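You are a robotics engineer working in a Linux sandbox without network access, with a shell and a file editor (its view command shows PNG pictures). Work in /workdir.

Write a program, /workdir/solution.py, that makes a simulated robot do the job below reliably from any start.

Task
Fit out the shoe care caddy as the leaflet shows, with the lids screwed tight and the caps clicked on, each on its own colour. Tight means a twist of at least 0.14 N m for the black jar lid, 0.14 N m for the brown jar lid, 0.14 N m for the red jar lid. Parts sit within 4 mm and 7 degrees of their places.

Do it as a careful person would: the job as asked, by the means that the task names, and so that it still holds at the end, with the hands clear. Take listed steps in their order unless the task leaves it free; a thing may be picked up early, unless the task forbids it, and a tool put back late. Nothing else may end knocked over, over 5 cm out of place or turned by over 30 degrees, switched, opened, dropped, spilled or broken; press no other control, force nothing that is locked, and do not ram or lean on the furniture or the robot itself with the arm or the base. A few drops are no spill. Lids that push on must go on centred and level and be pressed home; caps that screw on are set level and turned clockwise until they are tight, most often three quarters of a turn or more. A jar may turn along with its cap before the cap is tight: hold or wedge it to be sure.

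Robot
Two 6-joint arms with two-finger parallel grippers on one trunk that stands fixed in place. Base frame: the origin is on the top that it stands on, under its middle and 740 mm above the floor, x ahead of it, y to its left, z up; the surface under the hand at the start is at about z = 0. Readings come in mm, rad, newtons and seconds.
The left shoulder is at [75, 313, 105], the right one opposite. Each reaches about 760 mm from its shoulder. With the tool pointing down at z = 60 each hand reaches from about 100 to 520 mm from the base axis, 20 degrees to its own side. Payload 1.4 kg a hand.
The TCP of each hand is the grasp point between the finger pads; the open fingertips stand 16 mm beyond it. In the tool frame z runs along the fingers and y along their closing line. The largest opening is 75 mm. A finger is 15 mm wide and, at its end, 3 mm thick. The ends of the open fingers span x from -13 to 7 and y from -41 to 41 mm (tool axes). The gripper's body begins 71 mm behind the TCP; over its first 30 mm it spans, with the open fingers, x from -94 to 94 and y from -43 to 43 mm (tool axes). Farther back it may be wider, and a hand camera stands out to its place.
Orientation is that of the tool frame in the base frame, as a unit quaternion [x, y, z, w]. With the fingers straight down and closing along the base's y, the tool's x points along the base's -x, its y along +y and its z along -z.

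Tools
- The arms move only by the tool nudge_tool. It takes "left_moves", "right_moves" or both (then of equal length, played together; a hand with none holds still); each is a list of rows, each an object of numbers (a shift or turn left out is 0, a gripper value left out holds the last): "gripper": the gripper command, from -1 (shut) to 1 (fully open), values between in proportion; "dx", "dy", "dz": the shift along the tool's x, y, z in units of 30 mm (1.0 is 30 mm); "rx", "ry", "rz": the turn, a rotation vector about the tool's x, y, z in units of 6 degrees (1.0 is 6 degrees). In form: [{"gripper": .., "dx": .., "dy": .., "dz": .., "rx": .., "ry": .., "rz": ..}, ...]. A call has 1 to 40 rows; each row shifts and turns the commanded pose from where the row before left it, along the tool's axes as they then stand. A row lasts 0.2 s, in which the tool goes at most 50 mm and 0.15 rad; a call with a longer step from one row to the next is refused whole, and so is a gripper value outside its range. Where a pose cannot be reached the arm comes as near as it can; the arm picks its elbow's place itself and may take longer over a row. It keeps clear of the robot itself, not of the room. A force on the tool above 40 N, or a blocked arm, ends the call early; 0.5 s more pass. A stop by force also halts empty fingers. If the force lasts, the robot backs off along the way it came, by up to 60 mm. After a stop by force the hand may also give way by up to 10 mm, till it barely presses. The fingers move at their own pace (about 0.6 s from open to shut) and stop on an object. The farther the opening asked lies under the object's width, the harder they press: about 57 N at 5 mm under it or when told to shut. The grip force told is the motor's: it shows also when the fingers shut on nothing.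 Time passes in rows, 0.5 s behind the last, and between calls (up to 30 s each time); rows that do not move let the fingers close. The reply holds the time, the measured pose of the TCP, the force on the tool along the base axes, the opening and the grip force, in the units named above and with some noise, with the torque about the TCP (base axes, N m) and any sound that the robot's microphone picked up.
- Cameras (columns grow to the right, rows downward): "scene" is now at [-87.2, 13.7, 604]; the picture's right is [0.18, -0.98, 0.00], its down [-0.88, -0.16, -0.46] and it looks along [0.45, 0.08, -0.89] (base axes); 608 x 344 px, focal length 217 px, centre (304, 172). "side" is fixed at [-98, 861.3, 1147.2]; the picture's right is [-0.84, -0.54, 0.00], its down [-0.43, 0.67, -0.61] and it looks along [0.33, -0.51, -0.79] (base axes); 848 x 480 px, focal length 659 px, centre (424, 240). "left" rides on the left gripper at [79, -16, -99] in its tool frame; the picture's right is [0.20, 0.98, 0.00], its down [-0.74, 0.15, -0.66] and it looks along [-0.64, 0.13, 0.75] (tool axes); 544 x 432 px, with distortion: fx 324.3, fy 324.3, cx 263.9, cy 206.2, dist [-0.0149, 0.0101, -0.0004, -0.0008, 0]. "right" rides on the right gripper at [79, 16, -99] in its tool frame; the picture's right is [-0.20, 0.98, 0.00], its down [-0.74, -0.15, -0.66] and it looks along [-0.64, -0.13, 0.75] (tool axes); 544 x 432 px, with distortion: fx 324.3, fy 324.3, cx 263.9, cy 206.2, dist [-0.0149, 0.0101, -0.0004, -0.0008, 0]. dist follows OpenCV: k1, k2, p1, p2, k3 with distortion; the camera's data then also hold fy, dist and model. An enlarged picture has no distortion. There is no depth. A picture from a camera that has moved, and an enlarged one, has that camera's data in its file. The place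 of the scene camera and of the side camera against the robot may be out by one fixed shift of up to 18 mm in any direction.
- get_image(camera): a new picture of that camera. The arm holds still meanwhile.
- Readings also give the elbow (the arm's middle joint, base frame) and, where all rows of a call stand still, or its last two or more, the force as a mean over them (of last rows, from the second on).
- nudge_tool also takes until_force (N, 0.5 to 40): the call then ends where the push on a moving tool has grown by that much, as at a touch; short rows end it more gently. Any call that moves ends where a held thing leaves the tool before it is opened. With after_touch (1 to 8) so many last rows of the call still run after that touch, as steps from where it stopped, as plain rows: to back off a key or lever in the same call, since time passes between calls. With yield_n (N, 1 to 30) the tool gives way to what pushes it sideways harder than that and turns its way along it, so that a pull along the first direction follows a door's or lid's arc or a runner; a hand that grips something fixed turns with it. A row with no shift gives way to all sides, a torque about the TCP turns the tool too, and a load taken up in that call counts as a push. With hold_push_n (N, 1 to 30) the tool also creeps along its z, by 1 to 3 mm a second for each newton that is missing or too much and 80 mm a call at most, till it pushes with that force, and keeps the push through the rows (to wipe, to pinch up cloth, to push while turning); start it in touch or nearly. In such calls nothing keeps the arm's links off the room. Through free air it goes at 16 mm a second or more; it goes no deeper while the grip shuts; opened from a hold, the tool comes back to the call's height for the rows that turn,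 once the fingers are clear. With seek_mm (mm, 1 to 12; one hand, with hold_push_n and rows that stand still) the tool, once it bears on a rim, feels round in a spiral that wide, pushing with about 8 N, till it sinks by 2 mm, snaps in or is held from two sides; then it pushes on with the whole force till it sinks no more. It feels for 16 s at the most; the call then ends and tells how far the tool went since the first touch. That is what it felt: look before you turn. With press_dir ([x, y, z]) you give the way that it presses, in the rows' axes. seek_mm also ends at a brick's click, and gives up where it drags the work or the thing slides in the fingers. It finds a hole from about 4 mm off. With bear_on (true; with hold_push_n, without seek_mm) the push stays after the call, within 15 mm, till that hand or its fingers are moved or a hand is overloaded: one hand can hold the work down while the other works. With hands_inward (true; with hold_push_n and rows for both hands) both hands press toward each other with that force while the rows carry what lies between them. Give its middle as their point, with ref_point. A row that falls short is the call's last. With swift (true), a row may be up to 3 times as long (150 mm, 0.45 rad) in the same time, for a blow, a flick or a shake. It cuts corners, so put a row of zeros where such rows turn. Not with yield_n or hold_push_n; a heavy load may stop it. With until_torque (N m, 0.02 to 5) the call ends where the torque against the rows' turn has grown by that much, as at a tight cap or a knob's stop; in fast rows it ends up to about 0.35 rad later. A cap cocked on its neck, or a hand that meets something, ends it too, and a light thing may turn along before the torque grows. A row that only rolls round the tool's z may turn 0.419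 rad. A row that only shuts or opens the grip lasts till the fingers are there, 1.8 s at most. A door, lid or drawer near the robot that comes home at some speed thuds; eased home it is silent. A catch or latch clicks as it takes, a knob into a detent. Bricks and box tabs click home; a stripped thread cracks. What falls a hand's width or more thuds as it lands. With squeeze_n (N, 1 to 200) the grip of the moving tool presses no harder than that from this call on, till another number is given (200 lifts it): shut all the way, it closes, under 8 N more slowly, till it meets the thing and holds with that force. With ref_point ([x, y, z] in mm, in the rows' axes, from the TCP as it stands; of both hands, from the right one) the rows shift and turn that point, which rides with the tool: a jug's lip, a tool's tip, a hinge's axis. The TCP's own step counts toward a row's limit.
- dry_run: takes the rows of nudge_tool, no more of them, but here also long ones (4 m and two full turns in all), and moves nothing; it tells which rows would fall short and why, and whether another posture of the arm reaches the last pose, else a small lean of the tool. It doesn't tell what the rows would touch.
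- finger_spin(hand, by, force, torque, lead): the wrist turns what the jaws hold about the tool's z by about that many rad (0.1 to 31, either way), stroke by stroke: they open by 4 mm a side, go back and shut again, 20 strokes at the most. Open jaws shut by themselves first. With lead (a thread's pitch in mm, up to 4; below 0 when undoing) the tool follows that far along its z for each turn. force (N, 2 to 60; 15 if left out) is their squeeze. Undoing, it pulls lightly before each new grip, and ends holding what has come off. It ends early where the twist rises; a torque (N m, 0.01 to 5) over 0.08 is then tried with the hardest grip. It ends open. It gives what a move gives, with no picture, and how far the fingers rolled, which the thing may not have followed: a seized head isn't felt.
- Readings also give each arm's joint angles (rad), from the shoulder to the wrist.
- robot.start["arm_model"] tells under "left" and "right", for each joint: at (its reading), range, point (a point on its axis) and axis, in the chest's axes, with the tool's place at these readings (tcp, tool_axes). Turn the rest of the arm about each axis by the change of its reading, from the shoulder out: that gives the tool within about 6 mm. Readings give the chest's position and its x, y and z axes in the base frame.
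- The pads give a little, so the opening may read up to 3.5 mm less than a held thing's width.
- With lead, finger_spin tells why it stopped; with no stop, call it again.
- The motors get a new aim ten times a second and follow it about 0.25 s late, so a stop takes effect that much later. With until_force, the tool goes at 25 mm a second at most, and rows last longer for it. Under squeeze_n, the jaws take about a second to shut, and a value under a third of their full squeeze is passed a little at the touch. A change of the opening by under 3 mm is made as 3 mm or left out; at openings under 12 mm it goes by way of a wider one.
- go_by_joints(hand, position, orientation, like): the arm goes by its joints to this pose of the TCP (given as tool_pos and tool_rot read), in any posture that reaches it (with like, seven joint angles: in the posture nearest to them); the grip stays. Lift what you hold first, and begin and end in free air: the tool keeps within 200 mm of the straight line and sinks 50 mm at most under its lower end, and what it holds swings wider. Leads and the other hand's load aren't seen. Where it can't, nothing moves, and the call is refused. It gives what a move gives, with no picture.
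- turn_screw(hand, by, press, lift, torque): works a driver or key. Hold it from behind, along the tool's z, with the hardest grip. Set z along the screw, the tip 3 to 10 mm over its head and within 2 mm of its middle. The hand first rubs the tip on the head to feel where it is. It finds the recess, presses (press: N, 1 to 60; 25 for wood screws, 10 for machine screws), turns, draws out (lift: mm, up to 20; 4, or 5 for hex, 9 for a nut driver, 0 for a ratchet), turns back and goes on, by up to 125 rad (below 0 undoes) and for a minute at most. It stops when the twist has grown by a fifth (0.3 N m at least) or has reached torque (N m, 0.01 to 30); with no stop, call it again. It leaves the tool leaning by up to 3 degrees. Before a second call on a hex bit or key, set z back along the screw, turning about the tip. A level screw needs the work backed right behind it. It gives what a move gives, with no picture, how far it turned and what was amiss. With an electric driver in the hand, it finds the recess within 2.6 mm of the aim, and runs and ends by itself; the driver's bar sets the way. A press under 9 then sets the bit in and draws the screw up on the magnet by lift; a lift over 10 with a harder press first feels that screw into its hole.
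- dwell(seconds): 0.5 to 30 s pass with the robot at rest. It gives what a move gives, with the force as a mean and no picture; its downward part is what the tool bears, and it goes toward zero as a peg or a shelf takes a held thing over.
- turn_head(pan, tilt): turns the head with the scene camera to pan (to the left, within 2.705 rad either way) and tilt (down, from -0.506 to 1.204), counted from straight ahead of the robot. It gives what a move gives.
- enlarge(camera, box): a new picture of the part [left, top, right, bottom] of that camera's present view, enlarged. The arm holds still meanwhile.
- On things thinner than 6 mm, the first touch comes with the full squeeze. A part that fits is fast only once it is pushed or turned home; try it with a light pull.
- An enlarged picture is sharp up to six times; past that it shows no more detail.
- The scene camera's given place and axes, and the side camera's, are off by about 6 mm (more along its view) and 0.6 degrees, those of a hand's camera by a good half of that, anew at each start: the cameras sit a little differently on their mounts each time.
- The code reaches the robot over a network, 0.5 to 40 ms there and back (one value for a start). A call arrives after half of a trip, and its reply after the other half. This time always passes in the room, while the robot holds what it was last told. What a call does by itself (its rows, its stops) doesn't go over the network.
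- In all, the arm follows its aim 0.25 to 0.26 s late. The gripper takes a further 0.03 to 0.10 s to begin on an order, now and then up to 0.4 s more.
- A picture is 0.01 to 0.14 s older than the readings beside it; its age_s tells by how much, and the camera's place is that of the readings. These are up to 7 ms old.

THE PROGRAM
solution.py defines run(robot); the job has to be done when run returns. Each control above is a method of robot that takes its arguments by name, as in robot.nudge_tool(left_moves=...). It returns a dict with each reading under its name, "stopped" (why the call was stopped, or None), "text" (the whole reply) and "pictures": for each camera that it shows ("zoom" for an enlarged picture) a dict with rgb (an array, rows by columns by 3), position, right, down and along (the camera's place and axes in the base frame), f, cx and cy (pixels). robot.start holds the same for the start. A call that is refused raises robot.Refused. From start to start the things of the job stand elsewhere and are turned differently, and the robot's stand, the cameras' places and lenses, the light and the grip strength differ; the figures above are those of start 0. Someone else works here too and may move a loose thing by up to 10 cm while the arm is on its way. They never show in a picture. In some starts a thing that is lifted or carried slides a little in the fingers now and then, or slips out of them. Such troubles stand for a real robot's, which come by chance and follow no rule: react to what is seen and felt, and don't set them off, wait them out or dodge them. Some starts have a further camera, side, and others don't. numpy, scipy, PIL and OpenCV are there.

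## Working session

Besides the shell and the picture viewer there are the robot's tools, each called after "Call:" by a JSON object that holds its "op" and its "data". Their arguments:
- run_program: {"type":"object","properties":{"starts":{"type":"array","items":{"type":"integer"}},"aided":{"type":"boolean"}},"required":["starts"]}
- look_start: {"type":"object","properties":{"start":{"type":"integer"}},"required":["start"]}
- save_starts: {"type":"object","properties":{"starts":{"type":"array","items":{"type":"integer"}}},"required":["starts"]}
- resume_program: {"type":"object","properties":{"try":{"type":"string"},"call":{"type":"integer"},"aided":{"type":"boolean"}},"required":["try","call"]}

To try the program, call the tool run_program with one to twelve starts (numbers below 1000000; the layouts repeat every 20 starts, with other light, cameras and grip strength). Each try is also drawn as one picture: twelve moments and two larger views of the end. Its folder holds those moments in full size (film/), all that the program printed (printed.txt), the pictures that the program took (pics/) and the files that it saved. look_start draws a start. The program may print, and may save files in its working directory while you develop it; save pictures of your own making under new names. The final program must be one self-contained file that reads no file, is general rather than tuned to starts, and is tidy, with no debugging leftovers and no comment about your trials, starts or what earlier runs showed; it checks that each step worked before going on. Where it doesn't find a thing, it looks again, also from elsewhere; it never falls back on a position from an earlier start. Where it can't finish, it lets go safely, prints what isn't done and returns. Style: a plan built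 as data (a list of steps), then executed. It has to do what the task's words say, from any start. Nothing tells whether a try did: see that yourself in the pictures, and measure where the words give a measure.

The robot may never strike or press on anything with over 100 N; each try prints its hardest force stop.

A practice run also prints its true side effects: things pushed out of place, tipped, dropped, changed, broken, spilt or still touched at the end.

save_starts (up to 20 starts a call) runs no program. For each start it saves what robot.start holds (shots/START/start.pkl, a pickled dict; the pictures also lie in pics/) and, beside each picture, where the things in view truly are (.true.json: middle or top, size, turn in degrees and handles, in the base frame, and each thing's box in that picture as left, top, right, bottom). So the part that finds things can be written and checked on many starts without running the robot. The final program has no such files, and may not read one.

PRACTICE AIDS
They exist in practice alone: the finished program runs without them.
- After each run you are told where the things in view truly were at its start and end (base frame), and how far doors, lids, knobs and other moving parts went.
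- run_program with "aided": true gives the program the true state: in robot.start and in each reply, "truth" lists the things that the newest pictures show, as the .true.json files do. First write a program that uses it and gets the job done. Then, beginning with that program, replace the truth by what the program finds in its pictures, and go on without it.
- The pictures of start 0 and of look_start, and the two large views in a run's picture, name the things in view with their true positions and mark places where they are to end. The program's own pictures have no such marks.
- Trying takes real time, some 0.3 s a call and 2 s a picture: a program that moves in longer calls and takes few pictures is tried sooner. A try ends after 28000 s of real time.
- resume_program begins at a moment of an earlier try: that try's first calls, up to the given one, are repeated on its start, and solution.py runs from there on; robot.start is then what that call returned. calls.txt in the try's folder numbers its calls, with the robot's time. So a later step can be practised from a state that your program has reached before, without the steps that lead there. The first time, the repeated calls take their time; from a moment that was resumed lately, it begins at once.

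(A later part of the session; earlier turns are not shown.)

```bash
cd /workdir; cat dev/planning.py
```

```text
from parts import *
from itertools import product

# ---------------------------------------------------------------- planning

WIDE, NARROW = 6.0, 3.5  # the gap between each open finger and a part that it takes, or lets go
MEETING_ROOM = (220, -110, 200), (400, 110, 340)  # the corners of the space where one hand may pass a part to the other
LEEWAY = 16.0  # the least clearance on the way
TIPS = (0, 0, 16)  # the fingertips, in the tool's frame
STIFF_LINE = np.array([-0.21, 0.0, -0.98])  # from the TCP through the wrist, in the tool's axes
HEAD = np.array([-80.0, 0.0, 610.0])  # about where the head's camera is
STAND = Shape(tubes=[(0, 0, 0, 55, 0, 70, DARK), (-20, 0, 0, 45, 70, 300, DARK), (-60, 0, 0, 60, 300, 600, DARK)],
              vague=[(box(15, 105, s * 195, s * 405, 0, 10), DARK) for s in BOTH], step=FAR)


@lru_cache(maxsize=None)
def gripper_skin(opening):
    """Points on the fingers and balls that fill the gripper: x, y, z and radius."""
    balls = [(x, y, -83, 12) for x in (-82, -63, -44, -25, -6) for y in (-33, -11, 11, 33)]
    balls += [(-44, 0, z, 36) for z in (-118, -150)] + [(x, 0, -110, 14) for x in (5, 30, 55)] + [(79, 0, -104, 30)]
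    for z in np.linspace(FINGER[0, 0], FINGER[-1, 0], 14):
        x0, x1, inner, outer = (np.interp(-z, -FINGER[:, 0], column) for column in FINGER.T[1:])
        for s in BOTH:
            balls += [(x, s * (opening / 2 + outer), z, 0) for x in np.linspace(x0, x1, int((x1 - x0) / 9) + 2)]
            balls += [(x, s * (opening / 2 + inner), z, 0) for x in (x0, x1)]
    return np.array(balls, float)


def arm_skin(arm, q, opening, load=None):
    """The balls that fill the arm at these readings; load is a part and its pose in the hand."""
    tool, points, spins = arm.chain(q)
    hand = gripper_skin(round(opening))
    elbow, knuckle, wrist = points[2:5]
    balls = [np.c_[apply(tool, hand[:, :3]), hand[:, 3]],
             np.c_[[wrist, wrist + 55 * spins[4], knuckle, 0.7 * knuckle + 0.3 * elbow], [42, 38, 50, 42]]]
    if load:
        balls.append(load[0].balls(tool @ load[1]))
    return np.vstack(balls)


def clearances(balls, bodies):
    """The gap between the balls and the table, and each body that is near them."""
    gaps = [(balls[:, 2] - balls[:, 3]).min()]
    for shape, frame in bodies:
        local = (balls[:, :3] - frame[:3, 3]) @ frame[:3, :3]
        near = np.maximum(shape.low - local, local - shape.high).max(1) < balls[:, 3] + 25
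        if near.any():
            gaps.append((shape.distance(local[near]) - balls[near, 3]).min())
    return np.array(gaps)


def overlap(shape, frame, balls):
    """How far balls, given in this frame, reach into a shape."""
    return (balls[:, 3] - shape.distance(apply(frame, balls[:, :3]))).max()


def own_room(hand, q):
    """The gap between the hand and the upper arm or its foot."""
    tool, points, _ = chain(hand, q)
    balls, gaps = apply(tool, [(79, -16 * SIDE[hand], -119), (-36, 0, -54)]), []
    for a, b, girth in ((points[1], points[2], 0), (points[0] * [1, 1, 0], points[0], 10)):
        share = np.clip((balls - a) @ (b - a) / ((b - a) @ (b - a)), 0, 1)
        gaps.append(np.linalg.norm(balls - a - share[:, None] * (b - a), axis=1) - [66, 112] - girth)
    return np.min(gaps)


def awkwardness(arm, q):
    """A cost for joint angles; infinite when they are out of reach."""
    if slack(q) < 0.03:
        return np.inf
    room = own_room(arm.hand, q) if q[2] > 1.8 else FAR
    if room < 11:
        return np.inf
    return (2 * np.exp(-slack(q) / 0.08) + 4 * np.exp(-(q[2] - LOW[2]) / 0.25) + 8 * np.exp(-room / 12)
            + 0.4 * q[4] ** 2 + 0.1 * q[5] ** 2)


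def poised(arm, swing, radius, height):
    place = np.r_[FOOT[arm.hand][:2], height] + radius * rot("z", swing)[:, 0]
    return inverse(arm.hand, pose(place, tool_axes(swing, deg(25))))


def parking(arm):
    return poised(arm, SIDE[arm.hand] * deg(95), 400, 240)


def bearing(tool, force):
    """The force on the tool as it bears down.  The soft wrist would rather push along
    the fingers; a little of that is left, but too little to shove the caddy."""
    line = tool[:3, :3] @ STIFF_LINE
    slant = line[:2] / line[2]
    return force * np.r_[slant * min(1, 0.15 / (np.linalg.norm(slant) + 1e-6)), 1]


@dataclass(eq=False)
class Site:
    """A place where a part rests."""
    base: Thing  # what it is on; None for the table
    rest: np.ndarray  # its pose in the room
    rise: float  # how far it has to be lifted to come clear
    margin: float  # the gap between it and each open finger
    push: float = 0.0  # how hard the hand may have to bear on it


@dataclass
class Stance:
    """Where the tool is as it takes or sets down a part, and the ways there."""
    rest: np.ndarray  # the part's pose
    tool: np.ndarray
    back: np.ndarray  # the open hand, drawn back
    lifted: np.ndarray  # the hand with the part lifted clear
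    opening: float
    cost: float = np.inf
    sweep: float = 0.0  # how far the hand can turn a lid from here


@dataclass
class Leg:
    """One carry of a part, from a stance to a stance."""
    arm: Arm
    hold: np.ndarray  # the part's pose in the hand
    source: Stance
    target: Stance
    cost: float
    base: Thing = None  # what the part is set on; None for the table
    seat: np.ndarray = None  # its pose there
    shift: float = 0.0  # along a plate, from where the cameras put it to where it is felt to go in
    strain: tuple = (0.0, 0.0, 0.0)  # on the seat: the hand's turn, its push, and a correction of that


def holds(part, lying, fallen=False):
    """The poses that a part may have in the hand, with their costs, the best first."""
    found = []
    for rank, pinch in enumerate(pinch for pinch in part.pinches if pinch.usual or fallen):
        tilts = [*range(-170, 181, 10), *range(-135, 136, 90)] if lying else range(-20, 51, 10)
        for tilt in range(-30, 31, 10) if pinch.shallow else tilts:
            hold = inv(pinch.frame @ pose(rotation=tool_axes(0, deg(tilt))) @ pose(-PAD))
            if not fallen or overlap(part.shape, inv(hold), gripper_skin(round(pinch.width))) < 1.5:
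                found.append((0.3 * rank + (abs(tilt) / 7 if pinch.shallow else min(((tilt - 15) / 35) ** 2, 1.5)), hold))
    return sorted(found, key=lambda entry: entry[0])


def twins(part, rest, fallen=False):
    """The poses in which a part looks the same and, unless it has fallen, can be taken with a level grip."""
    if not part.kind.round:
        return [rest, rest @ pose(rotation=rot("z", np.pi))]
    if abs(rest[2, 2]) > 0.7:
        level, turns = -np.arctan2(rest[1, 0], rest[0, 0]) * np.sign(rest[2, 2]), range(0, 360, 10)
    else:
        level, turns = np.arctan2(rest[2, 1], rest[2, 0]), range(0, 360, 15) if fallen else (0, 180, 12, -12, 168, 192)
    return [rest @ pose(rotation=rot("z", level + deg(turn))) for turn in turns]


def tipped(tool, pivot, swing, angle):
    """The tool turned about a point so that it points farther away from the shoulder."""
    turn = expm(-angle * rot("z", swing)[:, 1])
    return pose(pivot + turn @ (tool[:3, 3] - pivot), turn @ tool[:3, :3])


def stand_off(part, hold):
    """The step back by which the fingertips clear the part."""
    points = apply(hold, part.skin)
    return pose([0, 0, -np.clip(32 - points[np.abs(points[:, 0]) < 30, 2].min(), 40, 75)])


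class Planner:
    """Finds grasps and ways for one part among the bodies around it."""

    def __init__(self, part, bodies, room=2.0, fallen=False):
        self.part, self.bodies, self.memory = part, [*bodies, (STAND, np.eye(4))], {}
        self.room = room  # the least clearance at a grasp
        self.fallen = fallen  # whether any grasp will do

    def crowding(self, arm, tool, opening, extra=()):
        """A cost for how near the hand comes to other things; infinite when it touches."""
        gaps = clearances(arm_skin(arm, arm.joints_for(tool), opening), [*self.bodies, *extra])
        return np.inf if gaps.min() < self.room else float(np.sum(4 * np.exp(-gaps / 4)))

    def blindness(self, arm, stance):
        """A cost for how little the hand's camera and the head see of the part's foot at a stance, just lifted."""
        frame = shifted(stance.rest, (self.part.kind.depth + 5) * UP)
        tool = frame @ inv(stance.rest) @ stance.tool
        foot = apply(frame, self.part.skin[self.part.skin[:, 2] < 15])
        bodies = [(self.part.shape, frame), (gripper_shape(round(self.part.kind.width)), tool), *self.bodies[:-1]]
        seen = [np.mean(trace(bodies, eye, unit(foot - eye))[0] > np.linalg.norm(foot - eye, axis=1) - 3)
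                for eye in (apply(tool, arm.camera.local[:3, 3]), HEAD)]
        return np.maximum(1 - np.array(seen) / 0.4, 0) @ [5, 2]

    def rise(self):
        """How far the part has to be lifted to come out of where it is."""
        return next((z for z in range(15, 55, 5)
                     if clearances(self.part.balls(shifted(self.part.frame, z * UP)), self.bodies).min() > 5), 55)

    def options(self, arm, hold, site):
        """The stances for each twin of the pose, with only the cost of their joint angles."""
        back, opening = stand_off(self.part, hold), self.part.pinch(hold).width + 2 * site.margin
        for twin in twins(self.part, site.rest, self.fallen):
            tool = twin @ inv(hold)
            stance = Stance(twin, tool, tool @ back, shifted(tool, site.rise * UP), opening)
            if tool[2, 2] < 0.35:
                stance.cost = awkwardness(arm, arm.joints_for(tool))
            q, excess = arm.joints_for(stance.back) if stance.cost < np.inf else None, 0.0
            if q is not None and q[3] > HIGH[3] - 0.06:
                excess = min(q[3] - HIGH[3] + 0.08, deg(15))
                stance.back = tipped(stance.back, apply(stance.back, TIPS), q[0], excess)
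            if stance.cost < np.inf:
                ends = [arm.joints_for(stance.back), arm.joints_for(stance.lifted)]
                if site.push:
                    ends.append(strained(arm.hand, arm.joints_for(tool), twin[:3, 3], bearing(tool, site.push)))
                stance.cost = max(stance.cost, *(awkwardness(arm, end) for end in ends)) + 8 * excess
                stance.cost += sum(4 * np.exp(-np.sum(np.divide(gap(tool, other), [25, deg(25)]) ** 2))
                                   for culprit, other in self.part.shunned if culprit is arm)
            yield stance

    def stance(self, arm, hold, site):
        """The best stance at a site, or None."""
        best, key = None, (arm.hand, hold.tobytes(), site)
        if key in self.memory:
            return self.memory[key]
        for stance in sorted(self.options(arm, hold, site), key=lambda s: s.cost):
            bound = best.cost if best else np.inf
            if stance.cost >= bound:
                break
            stance.cost += self.crowding(arm, stance.tool, stance.opening, [(self.part.shape, stance.rest)])
            if stance.cost < bound:
                ways = (blend(stance.tool, stance.back, 0.4), stance.back, blend(stance.tool, stance.lifted, 0.5),
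                        stance.lifted)
                stance.cost += max(self.crowding(arm, tool, stance.opening) for tool in ways)
            if stance.cost < bound and site.push and self.part.kind is DAUBER:
                stance.cost += self.blindness(arm, stance)
            if stance.cost < bound:
                best = stance
        self.memory[key] = best
        return best

    def turning_stance(self, arm, hold, site):
        """The stance from which the hand can turn a lid farthest clockwise, or None."""
        options = list(self.options(arm, hold, site))
        for stance in options:
            if stance.cost < np.inf:
                stance.cost += self.crowding(arm, stance.tool, stance.opening)
        best, best_cost = None, np.inf
        for first, stance in enumerate(options):
            for count in range(2, 10):
                costs = [options[first - k].cost for k in range(count + 1)]
                cost = 0.5 * (max(costs) + np.mean(costs)) + 14 / count
                if cost < best_cost and self.crowding(arm, stance.back, stance.opening) < np.inf:
                    best, best_cost = replace(stance, cost=cost, sweep=deg(10 * count)), cost
        return best

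    def leg(self, arms, start, goal, bound):
        """The best carry between two sites that costs less than bound, or None."""
        best, order = None, sorted((goal, start), key=lambda site: abs(site.rest[2, 2]) < 0.7)
        for arm in arms:
            for cost, hold in holds(self.part, min(start.rest[2, 2], goal.rest[2, 2]) < 0.7):
                for site in order:
                    stance = self.stance(arm, hold, site) if cost < bound else None
                    cost += stance.cost if stance else np.inf
                if cost < bound:
                    source, target = (self.stance(arm, hold, site) for site in (start, goal))
                    if self.way(arm, arm.joints_for(source.lifted), arm.joints_for(target.lifted),
                                self.part.kind.width, (self.part, hold)):
                        best, bound = Leg(arm, hold, source, target, cost, goal.base), cost
        return best

    def journey(self, arms, start, goal, stops, bound=np.inf):
        """The best carries by way of one of the stops, or straight if there are none; or None."""
        if not stops:
            leg = self.leg(arms, start, goal, bound)
            return leg and [leg]
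        best = None
        for stop in stops:
            last = self.leg(arms, stop, goal, bound)
            first = last and self.leg(arms, start, stop, bound - last.cost)
            if first:
                best, bound = [first, last], first.cost + last.cost - 2
        return best

    def pickups(self, arms, site):
        """Every way to take the part up, wherever it may lead, the best first."""
        choices = holds(self.part, True, self.fallen)
        stances = [(arm, cost, hold, self.stance(arm, hold, site)) for arm in arms for cost, hold in choices]
        legs = [Leg(arm, hold, stance, None, cost + stance.cost) for arm, cost, hold, stance in stances if stance]
        return sorted(legs, key=lambda leg: leg.cost)

    def second_grips(self, held, choices):
        """Where a second hand can be on the part, seen from the first, with costs and the second's holds."""
        first, found = gripper_shape(round(self.part.pinch(held).width + 2 * WIDE)), []
        second, away = gripper_skin(round(self.part.kind.width + 2 * WIDE)), inv(stand_off(self.part, held))
        for (cost, hold), twin in product(choices, twins(self.part, held, True)[::1 + self.part.kind.round]):
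            tool = twin @ inv(hold)
            room = -max(overlap(first, place, second) for place in (tool, tool @ stand_off(self.part, hold), away @ tool))
            found += [(cost + 8 * np.exp(-room / 12), tool, hold)] * bool(room > 6)
        return sorted(found, key=lambda entry: entry[0])

    def meeting(self, giver, held, taker, choices):
        """The leg by which the other hand takes the part over somewhere in the air, or None."""
        def strain(arm, tool, hold):
            cost = awkwardness(arm, arm.joints_for(tool))
            return cost if cost == np.inf else max(cost, awkwardness(arm, arm.joints_for(tool @ stand_off(self.part, hold))))

        grips, random, options = self.second_grips(held, choices)[:30], np.random.default_rng(len(self.part.shunned)), []
        for turn in random.standard_normal((1200 * bool(grips), 4)):
            tool = pose(random.uniform(*MEETING_ROOM), Rotation.from_quat(turn).as_matrix())
            own = strain(giver, tool, held)
            options += [(own + cost + strain(taker, tool @ other, hold), tool, tool @ other, hold)
                        for cost, other, hold in grips if own < 6]
        span, opening = self.part.pinch(held).width, self.part.kind.width + 2 * WIDE
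        for cost, tool, other, hold in sorted(options, key=lambda entry: entry[0])[:200]:
            q, back = giver.joints_for(tool), other @ stand_off(self.part, hold)
            if cost < np.inf and clearances(arm_skin(giver, q, span, (self.part, held)), self.bodies).min() > 30:
                around = [*self.bodies, *giver.bodies(q, span)]
                if (clearances(arm_skin(taker, taker.joints_for(other), opening), around).min() > 6
                        and Planner(None, [*around, (self.part.shape, tool @ held)]).way(
                            taker, parking(taker), taker.joints_for(back), opening)):
                    return Leg(taker, hold, Stance(tool @ held, other, back, other, opening), None, cost)
        return None

    def ladder(self, arm, q, opening, load):
        """Joint angles that climb from q, tipping the hand outward only as far as it has to."""
        def room(joints):
            return clearances(arm_skin(arm, joints, opening, load), self.bodies).min()

        rungs, rooms = [q], [room(q)]
        for count in range(16):
            tool, enough = arm.tool_at(rungs[-1]), min(rooms[-1] + (2 if count > 4 else -0.5), LEEWAY)
            pivot, swing, options = apply(tool, load[1][:3, 3] if load else TIPS), rungs[-1][0], []
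            for tip, inward in ((0, 0), (4, 0), (0, 8), (8, 0), (4, 8), (12, 0), (8, 12), (0, -8), (8, -8), (4, -20)):
                step = 14 * UP - inward * rot("z", swing)[:, 0]
                joints = arm.joints_for(shifted(tipped(tool, pivot, swing, deg(tip)), step))
                if (slack(joints) >= min(0.05, slack(rungs[-1])) and joints[2] > min(0.6, rungs[-1][2] - 0.01)
                        and own_room(arm.hand, joints) >= min(15, own_room(arm.hand, rungs[-1]))):
                    options.append((room(joints), joints))
                    if options[-1][0] >= enough:
                        break
            best = max(options, key=lambda entry: entry[0], default=(-np.inf, None))
            if best[0] < min(rooms[-1] - 0.5, 4.0):
                break
            rooms.append(best[0])
            rungs.append(best[1])
        return rungs, rooms

    def free(self, arm, a, b, opening, load, leeway):
        count = int(np.abs((b - a) * [500, 500, 400, 280, 220, 160]).max() / 18) + 2
        probes = (a + (b - a) * (k + 1) / count for k in np.argsort(np.arange(1, count) * 0.618 % 1))
        return all(clearances(arm_skin(arm, q, opening, load), self.bodies).min() >= leeway and own_room(arm.hand, q) > 8
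                   for q in probes)

    def way(self, arm, start, goal, opening, load=None, leeway=LEEWAY):
        """Joint angles to pass from start to goal, or None."""
        (up, up_rooms), (down, down_rooms) = (self.ladder(arm, q, opening, load) for q in (start, goal))
        pairs = [(i, j) for i in range(len(up)) for j in range(len(down)) if min(up_rooms[i], down_rooms[j]) >= leeway]
        pairs.sort(key=lambda pair: sum(pair) + 0.5 * max(pair))
        for i, j in pairs[:40:2] + pairs[40::6] + pairs[-1:]:
            if self.free(arm, up[i], down[j], opening, load, leeway):
                return up[:i + 1] + down[j::-1]
        for (i, j), (shoulder, elbow, pitch) in product(pairs[-1:], ((0.0, 1.3, 0.9), (-0.4, 1.5, 0.8), (0.2, 0.8, 0.5))):
            high = np.array([(up[i][0] + down[j][0]) / 2, shoulder, elbow, pitch, 0.0, (up[i][5] + down[j][5]) / 2])
            if all(self.free(arm, q, high, opening, load, leeway) for q in (up[i], down[j])):
                return up[:i + 1] + [high] + down[j::-1]
        return None
```

```bash
cd /workdir; cat dev/lg; cat dev/devlog.py | head -120; cat dev/drop.py; grep -E "RESULT|TROUBLE|DROP|lost|found" runs/042_start24/log.txt | cut -c1-190 | head -70
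```

```text
#!/bin/bash
# lg run [from-pattern] : compact log
f=/workdir/runs/$1/log.txt
sed -n "/${2:-.}/,\$p" $f | sed -E 's/ +/ /g; s/\[ /[/g; s/ \]/]/g; s/ cpu=[0-9]+ wall=[0-9]+//; s/ nudge//' | cut -c1-${W:-190}
import os, pickle, time, cv2, numpy as np
from vision import *
np.set_printoptions(precision=2,suppress=True,linewidth=200)
class D: f=None; views=0; calls=0; clock=0; t0=time.time(); on=True; truth=None
def log(*a):
    if not D.on: return
    if D.f is None: D.f=open('log.txt','a')
    print(*a,file=D.f,flush=True)
def log_call(rig,control,args,r):
    D.clock=r['clock']
    if not D.on: return
    hs=[h for h in SIDE if h+'_moves' in args or args.get('hand')==h]
    opt={k:v for k,v in args.items() if not k.endswith('_moves')}
    for a in rig.arms:
        if a.hand in hs:
            rows=args.get(a.hand+'_moves',[]); g=[x['gripper'] for x in rows if 'gripper' in x]
            extra=[l for l in r['text'].split('\n') if l.strip() and not any(l.startswith(p) for p in('clock','left_','right_','chest','head','left joints','right joints','truth'))]
            log(f"#{D.calls} t={r['clock']:.1f} {a.hand[0]} {control[:5]} n={len(rows)} {opt or ''} {'g=%.1f'%(37.5*(1+g[0])) if g else ''} tool={a.frame[:3,3]} F={a.force} M={a.moment} w={a.opening} ff={r[a.hand+'_finger_force']}",r['stopped'] or '',' | '.join(extra)[:400])
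def log_view(rig,view,picture):
    D.views+=1; view.number=D.views
    if not D.on: return
    os.makedirs('v',exist_ok=True)
    p={k:v for k,v in picture.items() if k!='rgb'}; p['png']=cv2.imencode('.png',picture['rgb'])[1]
    p['frame']=view.frame; p['things']={n:t.frame for n,t in rig.things.items() if t.known}
    p['arms']={a.hand:(a.frame,a.opening,a.reading) for a in rig.arms}
    p['truth']=D.truth
    pickle.dump(p,open(f'v/{D.views}.pkl','wb'))
    log(f"view {D.views} #{D.calls} cam={view.frame[:3,3]} f={view.f:.0f} cpu={time.process_time():.0f} wall={time.time()-D.t0:.0f}")
def log_fit(rig,view,thing,fit,blur,spread):
    if not D.on: return
    t=twist_of(thing.frame,fit.frame); name=getattr(thing,'name',None) or thing.hand
    log(f"   fit v{view.number} {name}: share {fit.share:.2f} n {fit.count} blur {blur:.1f} d {t[:3]} {np.degrees(t[3:])} chi {np.sqrt(t@np.linalg.solve(spread,t)):.1f}")
    with open(f'v/{view.number}.fits','ab') as f: pickle.dump((name,inv(view.frame)@fit.frame,fit.share,fit.count,inv(view.frame)@thing.frame),f)
class Counted:
    """Counts the calls, as calls.txt does."""
    def __init__(s,robot): s._r=robot; s.start=robot.start; s.Refused=getattr(robot,'Refused',Exception)
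    def __getattr__(s,n):
        f=getattr(s._r,n)
        def g(**k):
            D.calls+=1
            r=f(**k)
            if r.get('truth'): D.truth=r['truth']
            return r
        return g
def checkpoint(job,tag):
    if not D.on: return
    os.makedirs('ck',exist_ok=True)
    robot=job.robot; job.robot=None
    pickle.dump((job,D.calls,D.views),open(f'ck/{D.calls}.pkl','wb')); job.robot=robot
    log(f'=== checkpoint {D.calls} {tag}')
def restore(robot,run,call):
    import glob
    job,D.calls,D.views=pickle.load(open(f'/workdir/runs/{run}/ck/{call}.pkl','rb'))
    job.robot=Counted(robot)
    return job
def refresh(job):
    import survey,belief,parts
    S={n:s for n,s,*_ in survey.FURNISHINGS}
    for n,t in job.things.items():
        if n in S: t.shape=S[n]
    for st in parts.PLAN:
        new=parts.Part(belief.Belief(),st); t=job.things[st.name]
        for k,v in new.__dict__.items():
            if k in('shape','step','kind','seat','skin','pinches') or k not in t.__dict__: setattr(t,k,v)
    for t in job.things.values(): t.__dict__.setdefault('done',False)
    new=type(job)(job.robot)
    for k,v in new.__dict__.items():
        if k not in job.__dict__: setattr(job,k,v)
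    for a,b in zip(job.arms,new.arms):
        if 'foot' not in a.__dict__: a.foot=belief.Node(job.belief,pose(FOOT[a.hand]),belief.spread_of(3,0.1))
        for k,v in b.__dict__.items():
            if k not in a.__dict__: setattr(a,k,v)
    return job
def log_truth(*names):
    if not D.truth: return
    T=D.truth['things'] if isinstance(D.truth,dict) else D.truth
    log('   truth',[{k:v for k,v in t.items() if k not in('box','size')} for t in T if any(n in t['name'] for n in names)])
def log_spring(arm,poses):
    if D.on and poses and np.linalg.norm(arm.force)+10*np.linalg.norm(arm.moment)>4:
        with open('spring.pkl','ab') as f: pickle.dump((arm.hand,inverse(arm.hand,poses[-1]),arm.q,arm.force,arm.moment),f)
def truth_of(key):
    if not D.truth: return ''
    T=D.truth['things'] if isinstance(D.truth,dict) else D.truth
    return ' '.join(f"{t['centre']} y{t['yaw']:.0f} t{t['tilt']}" for t in T if key in t['name'] and 'daub' not in t['name'])
"""Practice only: lets each part fall once on its way, to test the recovery."""
from job import *
import traceback
class Clumsy(Job):
    def screw(self,lid): pass
    def bring(self,part,leg):
        self.dropping = part if part.name in self.todrop else None
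        try: super().bring(part,leg)
        finally: self.dropping=None
    def follow(self,arm,stations,grip=None,pace=40.0):
        part=getattr(self,'dropping',None)
        if not part: return super().follow(arm,stations,grip,pace)
        self.dropping=None; self.todrop.remove(part.name); poses=[]
        for a,b in zip([arm.q,*stations],stations): poses+=eased(lambda s:forward(arm.hand,a+s*(b-a)),pace)
        poses=poses[:int(self.rng.integers(7,16))]; rows=rows_between([arm.aimed,*poses])
        rows[max(len(rows)-3,0)]['gripper']=min(1.0,(arm.opening+14)/37.5-1)
        self.call('nudge_tool',**{arm.hand+'_moves':rows}); arm.aimed=poses[-1]
        log('DROP',part.name,len(rows),arm.frame[:3,3])
        self.grip(arm,0)
        raise RuntimeError('not dropped')
def dropping(robot,names,steps=PLAN,job=None):
    if job is None:
        job=Clumsy(Counted(robot)); job.survey(); checkpoint(job,'survey')
    job.__class__=Clumsy; job.todrop=list(names); job.rng=np.random.default_rng(int(abs(robot.start['left_tool_pos'][0])*10))
    for step in steps:
        part=job.things[step.name]; base=job.things[step.base]
        if part.done or isinstance(base,Part) and not base.done: continue
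        c=D.calls
        try: job.install(part); log('RESULT ok',part.name,D.calls-c)
        except Exception as e:
            log('RESULT FAIL',part.name,D.calls-c,repr(e),'' if isinstance(e,Trouble) else traceback.format_exc())
            try: job.finish()
            except Exception: log(traceback.format_exc())
            if any(a.load for a in job.arms): break
    job.finish()
DROP first divider 8 [399.97 325.82 130.8 ]
TROUBLE first divider the first divider slipped out of the fingers
found first divider True [413.28 409.86  19.66] [-0.   -0.94  0.35]
RESULT ok first divider 70
DROP second divider 15 [301.33 265.75 109.47]
TROUBLE second divider the second divider slipped out of the fingers
found second divider True [345.52 292.02  11.14] [-0.01 -1.   -0.01]
RESULT ok second divider 71
TROUBLE handle panel the left arm can't reach there
DROP handle panel 8 [373.92 217.42 158.21]
TROUBLE handle panel the handle panel slipped out of the fingers
found handle panel True [474.37 379.87  19.65] [-0.13  0.98 -0.14]
RESULT ok handle panel 91
DROP black jar 9 [400.65  42.97 133.97]
TROUBLE black jar the black jar slipped out of the fingers
found black jar True [384.   -33.07  23.  ] [-0.  0.  1.]
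found white bottle True [ 428.43 -227.65   54.98] [0. 0. 1.]
RESULT ok black jar 77
DROP brown jar 10 [376.22  32.1  164.32]
TROUBLE brown jar the brown jar slipped out of the fingers
found brown jar True [374.64 -55.21  23.01] [-0.  0.  1.]
RESULT ok brown jar 73
DROP red jar 12 [358.36 -11.36 163.77]
TROUBLE red jar the red jar slipped out of the fingers
found red jar True [400.93 -84.64  31.  ] [-0. -0.  1.]
found blue bottle True [ 518.01 -309.55   11.96] [-0.95 -0.31  0.01]
RESULT ok red jar 59
DROP black lid 8 [358.56 -48.99 105.25]
TROUBLE black lid the black lid slipped out of the fingers
found black lid True [ 303.2  -148.64   15.5 ] [-0.  0.  1.]
found blue cap True [ 459.22 -178.57   20.3 ] [0. 0. 1.]
RESULT ok black lid 57
DROP brown lid 15 [363.08  34.82 159.19]
TROUBLE brown lid the brown lid slipped out of the fingers
found brown lid True [393.24 -12.2    3.04] [-0.1  -0.06  0.99]
found blue cap True [ 459.09 -178.61   20.3 ] [ 0. -0.  1.]
TROUBLE brown lid the brown lid sits askew
TROUBLE brown lid the brown lid is not to be seen
found brown lid False [352.   250.    27.01] [0.09 0.94 0.33]
TROUBLE brown lid the brown lid is not to be seen
RESULT FAIL brown lid 195 Trouble('the brown lid could not be fitted') 
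DROP red lid 13 [196.86 173.04 187.73]
TROUBLE red lid the red lid slipped out of the fingers
found brown lid False [356.   234.    13.46] [ 0.    0.24 -0.97]
found red lid False [308.   568.    34.78] [ 0.09  0.94 -0.33]
TROUBLE red lid the red lid is not to be seen
found brown lid True [304.23 181.19  64.32] [-0.73 -0.25 -0.63]
found red lid False [312.   564.    35.01] [-0.09  0.94  0.33]
TROUBLE red lid the red lid is not to be seen
found red lid False [296.   560.    34.78] [ 0.09  0.94 -0.33]
TROUBLE red lid the red lid is not to be seen
RESULT FAIL red lid 219 Trouble('the red lid could not be fitted') 
DROP white bottle 12 [395.75   2.81 141.55]
TROUBLE white bottle the white bottle slipped out of the fingers
found white bottle True [405.14 -23.56  15.29] [-0.72 -0.7  -0.01]
found blue bottle True [ 517.13 -308.71   12.14] [-0.86 -0.5   0.01]
found red lid False [296.   560.    34.78] [ 0.09  0.94 -0.33]
RESULT ok white bottle 116
DROP blue bottle 10 [154.66  98.3  144.06]
TROUBLE blue bottle the blue bottle slipped out of the fingers
found blue bottle True [157.    76.36  59.09] [-0.81  0.46  0.37]
found brown lid False [356.   234.    13.46] [ 0.    0.24 -0.97]
found red lid False [296.   560.    34.78] [ 0.09  0.94 -0.33]
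RESULT ok blue bottle 153
TROUBLE white cap the white cap is the other way round
found brown lid True [298.43 176.97  62.88] [-0.89  0.12 -0.43]
found red lid False [296.   560.    34.78] [ 0.09  0.94 -0.33]
TROUBLE white cap the white cap is not between the fingers
found red lid False [276.  130.   15.5] [ 0.  0. -1.]
found blue cap True [ 457.91 -178.01   20.3 ] [0. 0. 1.]
```

```bash
cd /workdir; grep -nE "RESULT|TROUBLE|DROP|lost|^found" runs/042_start24/log.txt | cut -c1-170 | sed -n 70,110p; grep -n "stopped\|force" runs/042_start24/log.txt | cut -c1-260 | head -20
```

```text
3450:found blue cap True [ 457.91 -178.01   20.3 ] [0. 0. 1.]
3482:DROP white cap 11 [222.16 -28.25  95.76]
3484:TROUBLE white cap the white cap slipped out of the fingers
3571:found red lid False [276.  130.   15.5] [ 0.  0. -1.]
3593:found white cap True [241.33  15.32  14.9 ] [0. 1. 0.]
3603:TROUBLE white cap the white cap is the other way round
3605:RESULT FAIL white cap 208 Trouble('the white cap could not be fitted') 
3626:DROP blue cap 8 [347.    -0.47 117.  ]
3628:TROUBLE blue cap the blue cap slipped out of the fingers
3715:found red lid False [276.  130.   15.5] [ 0.  0. -1.]
3739:found blue cap True [422.3  -88.17  20.3 ] [-0.  0.  1.]
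3801:TROUBLE blue cap the blue cap sits askew
3888:found red lid False [276.  130.   15.5] [ 0.  0. -1.]
3968:TROUBLE blue cap the blue cap doesn't click
3976:lost caddy
4072:found caddy [321.68 436.69  -0.02] [323.0, 437.0, 25.0] y-157 t0
4076:lost rack
4140:TROUBLE blue cap the rack is not to be seen
4142:RESULT FAIL blue cap 204 Trouble('the blue cap could not be fitted') 
4156:TROUBLE black dauber the black dauber is not where it was
4163:lost rack
4219:TROUBLE black dauber the rack is not to be seen
4226:lost rack
4254:found rack [363.38 713.12   0.04] 
4374:found brown lid False [192.  352.   15.5] [ 0.  0. -1.]
4443:found red lid False [276.  130.   15.5] [ 0.  0. -1.]
4545:found black dauber True [187.83 681.08  63.97] [-0.  0.  1.]
4564:DROP black dauber 14 [355.71 555.41 223.17]
4566:TROUBLE black dauber the black dauber slipped out of the fingers
4598:found black dauber True [277.1  570.05  42.21] [ 0.15 -0.9   0.4 ]
4685:found brown lid False [170.1 452.8  15.5] [0. 0. 1.]
4754:found red lid False [276.  130.   15.5] [ 0.  0. -1.]
4780:TROUBLE black dauber there is no place to put the black dauber
4782:RESULT FAIL black dauber 262 Trouble('the black dauber could not be fitted') 
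4804:DROP brown dauber 13 [297.7  515.73 238.5 ]
4806:TROUBLE brown dauber the brown dauber slipped out of the fingers
4840:found brown dauber True [264.12 512.83  57.44] [-0.91  0.41  0.01]
4959:found brown lid True [331.18 492.42  15.48] [-0. -0.  1.]
5028:found red lid False [276.  130.   15.5] [ 0.  0. -1.]
5079:TROUBLE brown dauber there is no place to put the brown dauber
5151:found brown lid True [331.45 477.36  15.49] [-0. -0.  1.]
4146:#1636 t=4213.4 l nudge n=33 {'until_force': 8}  tool=[150.2   15.99  97.47] F=[-0.5  1.  -0.1] M=[0.02 0.   0.01] w=28.6 ff=50.2 stopped in row 20 (left hand): the force on the tool changed by as much as was asked; the commanded pose now lies on the row's
4784:#1903 t=5013.1 l nudge n=33 {'until_force': 8}  tool=[320.26  83.84  33.88] F=[ 1.3 -1.1 -0.5] M=[ 0.   -0.01  0.02] w=25.1 ff=49.6  
5397:#2180 t=5709.0 r nudge n=21 {'until_force': 8}  tool=[181.04  -4.17 118.49] F=[-0.1  1.3  0.6] M=[ 0.02  0.01 -0.03] w=24.2 ff=50.2 stopped in row 19 (right hand): the force on the tool changed by as much as was asked; the commanded pose now lies on the r
7376:#3049 t=7860.4 r nudge n=23 {'until_force': 8}  tool=[245.25 -59.48  94.86] F=[0.4 0.5 2.9] M=[ 0.01  0.01 -0.01] w=3.1 ff=50.1  
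```

```bash
cd /workdir; grep -n "out of reach" runs/042_start*/log.txt | sed -E 's/ +/ /g' | cut -c1-520 | head -30
```

```text
runs/042_start22/log.txt:1809:#519 t=1324.1 l nudge n=6 tool=[145.16 126.31 83.03] F=[-0.6 0.3 -0.2] M=[-0.01 0. 0.06] w=48.8 ff=59.8 left hand out of reach, approached as far as the arm can: row 3 (row 3: the arm would meet the robot's body; short by 7.0 mm and 0.0 rad)
runs/042_start22/log.txt:1817:#522 t=1326.9 l nudge n=7 tool=[145.44 125.05 83.6 ] F=[ 0.6 -0.1 -0.5] M=[-0.02 -0.01 0.01] w=48.8 ff=59.9 left hand out of reach, approached as far as the arm can: row 4 (row 4: the arm would meet the robot's body; short by 4.0 mm and 0.0 rad)
runs/042_start22/log.txt:2625:#852 t=2179.2 l nudge n=26 tool=[ 240.35 -199.47 149.86] F=[-1.2 -1.9 -0.2] M=[ 0.01 -0.03 0. ] w=28.5 ff=59.6 left hand out of reach, approached as far as the arm can: row 26 (row 26: the arm would meet the other arm; short by 11.0 mm and 0.0 rad)
runs/042_start22/log.txt:2656:#868 t=2202.7 l nudge n=10 tool=[ 241.31 -199.55 141.54] F=[ 1.1 3. -0.9] M=[-0.01 0.03 -0.01] w=28.5 ff=59.9 left hand out of reach, approached as far as the arm can: row 10 (row 10: the arm would meet the other arm; short by 6.0 mm and 0.0 rad)
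runs/042_start22/log.txt:2687:#884 t=2226.7 l nudge n=10 tool=[ 241.98 -199.58 142.96] F=[ 0.3 -0.1 -0.3] M=[0.02 0.03 0. ] w=28.5 ff=60.0 left hand out of reach, approached as far as the arm can: row 10 (row 10: the arm would meet the other arm; short by 4.0 mm and 0.0 rad)
runs/042_start22/log.txt:2695:#887 t=2229.6 l nudge n=6 tool=[ 239.78 -200.16 142.85] F=[-0.9 -0.2 0.3] M=[ 0.03 0.01 -0.02] w=28.5 ff=59.9 left hand out of reach, approached as far as the arm can: row 1 (row 1: the arm would meet the other arm; short by 6.0 mm and 0.0 rad)
runs/042_start33/log.txt:3752:#1267 t=3026.9 r nudge n=34 tool=[ 132.56 -703.05 276.95] F=[-1.1 2.1 -2.4] M=[-0.03 -0.01 -0.03] w=28.1 ff=55.2 right hand out of reach, approached as far as the arm can: row 30 (row 30: joint 4 at its end (1 is at the shoulder); short by 35.0 mm and 0.087 rad)
runs/042_start33/log.txt:3753:#1268 t=3027.6 r nudge n=17 tool=[ 136.73 -702.49 282.76] F=[-0.5 -0.2 -0.7] M=[-0.04 0.03 0.04] w=28.1 ff=54.8 right hand out of reach, approached as far as the arm can: row 1 (row 1: joint 4 at its end (1 is at the shoulder); short by 21.0 mm and 0.035 rad)
runs/042_start33/log.txt:3756:#1269 t=3028.8 r nudge n=5 tool=[ 143.73 -697.29 292.52] F=[-0.8 1. -1.1] M=[-0.01 -0.01 -0.01] w=28.1 ff=55.2 right hand out of reach, approached as far as the arm can: row 3 (row 3: joint 4 at its end (1 is at the shoulder); short by 12.0 mm and 0.017 rad)
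runs/042_start33/log.txt:5323:#1694 t=4067.2 r nudge n=12 g=16.0 tool=[172.34 170.57 77.1 ] F=[-0.4 -0.5 -0.2] M=[ 0.02 -0.03 -0.03] w=16.2 ff=0.1 right hand out of reach, approached as far as the arm can: row 11 (row 11: the arm would meet the robot's body; short by 11.0 mm and 0.0 rad)
runs/042_start33/log.txt:5614:#1762 t=4263.9 r nudge n=12 g=16.0 tool=[169.65 172.68 78.87] F=[-0.3 0.2 1.3] M=[0. 0.1 0.02] w=16.2 ff=0.0 right hand out of reach, approached as far as the arm can: row 11 (row 11: the arm would meet the other arm; short by 9.0 mm and 0.0 rad)
```

```bash
cd /workdir; sed -n '3885,3980p' runs/042_start24/log.txt | sed -E 's/ +/ /g; s/\[ /[/g; s/ \]/]/g; s/ cpu=[0-9]+ wall=[0-9]+//; s/ nudge//' | grep -v "^ *spot\|^ *hunt\|^view" | cut -c1-170
```

```text
#1566 t=3835.4 l n=8 tool=[145.59 431.6 160.34] F=[1.1 -0.7 1.] M=[-0.02 -0.04 -0.01] w=41.8 ff=0.1 
found red lid False [276. 130. 15.5] [0. 0. -1.]
 fit v833 white cap: share 0.95 n 55 blur 0.3 d [-0.18 -0.03 -0.01] [0.37 0.32 0.] chi 0.6
 fit v834 blue cap: share 0.68 n 103 blur 1.6 d [-2.42 0.63 -0.06] [0.37 0.65 -0.] chi 2.0
 fit v834 blue cap: share 0.87 n 88 blur 8.4 d [9.59 1.92 -0.8] [0.77 1.77 0.01] chi 1.9
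#1570 t=3840.1 l n=15 tool=[36.87 687.4 227.52] F=[-0.9 0.9 1.4] M=[-0.03 0.01 0.01] w=41.8 ff=0.0 
 fit v835 caddy: share 0.71 n 1497 blur 0.1 d [-0.05 -0.01 -0.01] [0. 0. -0.01] chi 0.6
#1572 t=3848.2 l n=32 tool=[163.41 150.75 171.4] F=[-1.1 -0.5 1.1] M=[-0.02 0. -0.03] w=41.8 ff=0.1 
 fit v836 caddy: share 0.73 n 1011 blur 1.2 d [-0.81 -0.28 0.15] [-0.1 0.06 -0.07] chi 1.2
#1574 t=3853.6 l n=15 tool=[92.4 104.82 165.3] F=[0.5 0.9 0.3] M=[0. -0.01 0.02] w=41.8 ff=0.1 
 fit v837 caddy: share 0.73 n 1408 blur 1.0 d [-0.35 1.03 0.26] [0.09 -0.05 -0.05] chi 1.4
 weigh blue cap 0.46 [160.77 94.6 96.34] [0.04 -0.03 1.] [(0.79, 87), (0.72, 101), (0.81, 104)]
 weigh blue cap 0.45 [160.66 94.76 96.41] [0.04 -0.02 1.] [(0.74, 87), (0.74, 103), (0.78, 101)]
 weigh blue cap 0.45 [160.73 94.68 96.38] [-0.05 -0. 1.] [(0.76, 88), (0.72, 101), (0.79, 104)]
 weigh blue cap 0.45 [160.62 94.8 96.41] [-0.04 -0.01 1.] [(0.73, 87), (0.74, 102), (0.78, 102)]
 weigh blue cap 0.01 [159.97 99.23 18.43] [-0.03 -0.07 1.] [(0.22, 29), (0.58, 80), (0.35, 40)]
 weigh blue cap 0.02 [160.32 97.57 15.5] [-0.02 -0.08 1.] [(0.92, 13), (0.85, 46), (0.82, 20)]
 located blue cap flat False 0.46
leg blue cap left to blue bottle costs [np.float64(4.1)] hold [-3.36 0. 21.53] [0.17 0. -0.98]
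#1576 t=3866.9 l n=16 g=41.8 tool=[161.51 104.03 145.34] F=[1.1 -1.9 0.7] M=[0.01 -0.02 0.02] w=41.8 ff=0.1 
 fit v838 caddy: share 0.75 n 547 blur 1.3 d [-1.42 0.81 -0.36] [0.09 0.08 -0.01] chi 2.1
 fit v838 blue cap: share 0.78 n 100 blur 2.8 d [-0.53 0.66 -0.29] [0.2 0.08 0.] chi 0.7
 cap end blue cap facing 0.78 low -0.06 middle -0.01
#1578 t=3869.9 l n=8 tool=[160.84 97.91 106.41] F=[1. -0.7 1.] M=[0. 0.03 0.01] w=41.8 ff=0.1 
 fit v839 caddy: share 0.75 n 444 blur 0.7 d [0.52 0.66 -0.16] [0.03 -0.01 -0.1] chi 2.0
 fit v839 blue cap: share 0.83 n 90 blur 0.8 d [-0.25 0.2 -0.04] [0.54 0.19 0.] chi 0.9
 cap end blue cap facing 0.69 low 0.04 middle 0.13
#1580 t=3871.1 l n=1 {'squeeze_n': 200} g=0.0 tool=[160.91 98.53 105.56] F=[-1.3 1.1 1.5] M=[0. 0.05 0.02] w=29.0 ff=50.2 
#1581 t=3873.0 l n=7 tool=[160.92 98.13 129.56] F=[-0.4 1.4 -1.1] M=[0. 0.02 0.] w=29.0 ff=49.8 
 fit v840 blue cap: share 0.57 n 102 blur 2.0 d [-0.07 0.2 -0.64] [0.86 -0.32 -0.] chi 1.1
 fit v840 blue cap: share 0.69 n 101 blur 6.3 d [-1.02 -0.23 -1.39] [1.52 0.26 0.02] chi 1.1
 cap end blue cap facing 0.68 low -0.06 middle 0.12
#1583 t=3876.3 l n=12 tool=[156.55 98.2 177.41] F=[-0.1 -0.9 -0.2] M=[0. 0.05 -0.01] w=29.0 ff=49.8 
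 fit v841 caddy: share 0.62 n 1409 blur 1.2 d [-0.44 -0.55 0.56] [0.02 0.06 0.27] chi 2.1
 fit v841 caddy: share 0.62 n 1406 blur 9.5 d [-0.45 -0.55 0.56] [0.03 0.05 0.28] chi 0.8
 fit v841 blue cap: share 0.62 n 105 blur 1.2 d [-0.89 -0.5 -0.54] [-0.36 0.7 -0.02] chi 0.9
 fit v841 blue cap: share 0.65 n 103 blur 5.9 d [-2.14 -1.74 -2.01] [0.12 -3.06 0.1] chi 1.5
 fit v841 blue bottle: share 0.06 n 112 blur 0.5 d [0.03 -0.02 -0.01] [-0. 0.02 -0.] chi 0.2
 fit v841 blue bottle: share 0.20 n 121 blur 2.0 d [-2.28 -0.45 0.13] [0.27 -0.52 0.02] chi 2.5
 cap end blue cap facing 0.68 low -0.11 middle 0.07
#1585 t=3881.5 l n=6 tool=[156.62 98.39 137.19] F=[0.3 -1. 0.3] M=[0. -0.01 -0.01] w=29.0 ff=50.5 
 fit v842 caddy: share 0.63 n 1119 blur 0.8 d [-0.13 0.36 0.45] [0.04 0.04 -0.06] chi 1.2
 fit v842 caddy: share 0.63 n 1125 blur 11.3 d [-0.13 0.38 0.44] [0.05 0.04 -0.07] chi 0.9
 fit v842 blue cap: share 0.59 n 103 blur 0.5 d [-0.3 -0.32 -0.32] [-0.24 0.08 0.01] chi 0.5
 fit v842 blue cap: share 0.66 n 103 blur 5.8 d [-0.7 -0.66 -0.67] [-0.54 0.2 0.08] chi 0.5
 fit v842 blue bottle: share 0.33 n 96 blur 0.6 d [0.15 -0.06 0.01] [-0.01 -0.04 -0.] chi 0.5
 fit v842 blue bottle: share 0.32 n 96 blur 2.3 d [0.2 -0.09 -0.] [0.03 -0. 0.] chi 0.2
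 cap end blue cap facing 0.68 low -0.09 middle 0.04
 fit v843 caddy: share 0.71 n 651 blur 0.1 d [0.01 0.02 -0.] [-0. 0. -0.03] chi 0.8
 fit v843 blue cap: share 0.73 n 43 blur 1.2 d [2.67 1.98 2.25] [1.28 -0.74 -0.03] chi 3.8
 fit v843 blue bottle: share 0.57 n 38 blur 0.3 d [-0.01 -0. -0.01] [-0.01 0.01 -0.] chi 0.1
 fit v843 blue bottle: share 0.78 n 37 blur 1.9 d [0.95 1.09 0.] [-0.4 0.36 -0.] chi 1.8
rel [-0.2 2.47 30.77 1.21 -1.51 0.27] sd [0.4 0.75 0.55]
#1588 t=3886.8 l n=4 tool=[158.16 99.51 127.59] F=[-0.3 -0.7 -0.6] M=[0.02 0. 0.] w=29.0 ff=50.2 
#1589 t=3888.5 l n=6 tool=[157.3 101.09 118.54] F=[-0.6 0.3 -0.1] M=[0.03 0. 0.01] w=29.0 ff=50.1 
lower 12.0 [1.72 0.16 12.34 0.06 -0.53 0.14]
#1590 t=3890.1 l n=5 tool=[157.22 101.26 110.65] F=[-0.4 0.7 -0.1] M=[0.06 0.02 -0.02] w=29.0 ff=49.9 
lower 4.5 [2.09 -0.05 4.46 0.05 -0.53 0.15]
#1591 t=3891.6 l n=5 tool=[157.31 101.3 104.82] F=[0.4 -0.2 7.1] M=[0.12 0.07 -0.01] w=28.8 ff=49.7 
lower -3.0 [2.19 -0.34 -1.35 0.03 -0.37 0.14]
#1592 t=3892.5 l n=2 tool=[156.94 101. 105.92] F=[-0.9 1. -1.8] M=[0.01 0.04 -0.01] w=28.8 ff=49.6 
lower 0 [1.95 0.12 -0.27 0.02 -0.39 0.04]
#1593 t=3893.4 l n=2 tool=[156.4 101.46 104.6] F=[0. 0.1 13.1] M=[0.09 -0.04 0.] w=28.8 ff=50.3 
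#1594 t=3894.1 l n=1 tool=[155.56 100.99 103.87] F=[0.8 -1. 20.8] M=[0.12 0.04 -0.02] w=28.8 ff=50.3 
#1595 t=3894.9 l n=1 tool=[155.26 101.78 102.19] F=[0.9 -1.2 22.1] M=[0.12 -0.06 0.] w=28.8 ff=50.0 
#1596 t=3895.6 l n=1 tool=[154.69 102.59 101.11] F=[0.6 -0.6 21.8] M=[0.07 -0.09 0.04] w=28.8 ff=49.8 
#1597 t=3896.3 l n=1 tool=[153.27 103.03 99.94] F=[1. -1.4 28.5] M=[0.1 -0.08 0.02] w=28.8 ff=50.5 
#1598 t=3897.0 l n=1 tool=[152.85 103.79 99.48] F=[1.1 -1.2 33.7] M=[0.13 -0.17 -0.03] w=28.8 ff=49.9 
#1599 t=3898.1 l n=3 tool=[156.58 100.4 106.17] F=[-0.2 -0.6 -0.4] M=[0.08 0.02 0.03] w=28.8 ff=49.9 
TROUBLE blue cap the blue cap doesn't click
=== checkpoint 1599 trouble
#1600 t=3898.9 l n=1 tool=[156.66 100.88 106.07] F=[0.6 0.3 -0.9] M=[-0.03 0. 0.03] w=28.8 ff=49.9 
#1601 t=3906.4 l n=34 tool=[37.94 686.29 227.4] F=[0.8 -2. -2.] M=[0. -0.01 0.03] w=28.8 ff=50.2 heard: thud
 fit v845 caddy: share 0.01 n 1988 blur 0.1 d [-0. -0. 0.] [0. -0. 0.] chi 0.0
 fit v845 caddy: share 0.03 n 2013 blur 6.6 d [1.78 0.87 -0.] [0. -0.01 2.78] chi 0.8
lost caddy
 fit v846 caddy: share 0.04 n 1992 blur 7.3 d [-8.52 -9.63 0.] [0. -0. -1.59] chi 1.5
 fit v846 caddy: share 0.05 n 1950 blur 7.2 d [23.76 3.2 -0.01] [-0. -0. -0.5] chi 2.7
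 fit v846 caddy: share 0.05 n 2049 blur 7.0 d [-9.95 -10.43 0.] [0. 0. 0.14] chi 1.6
```

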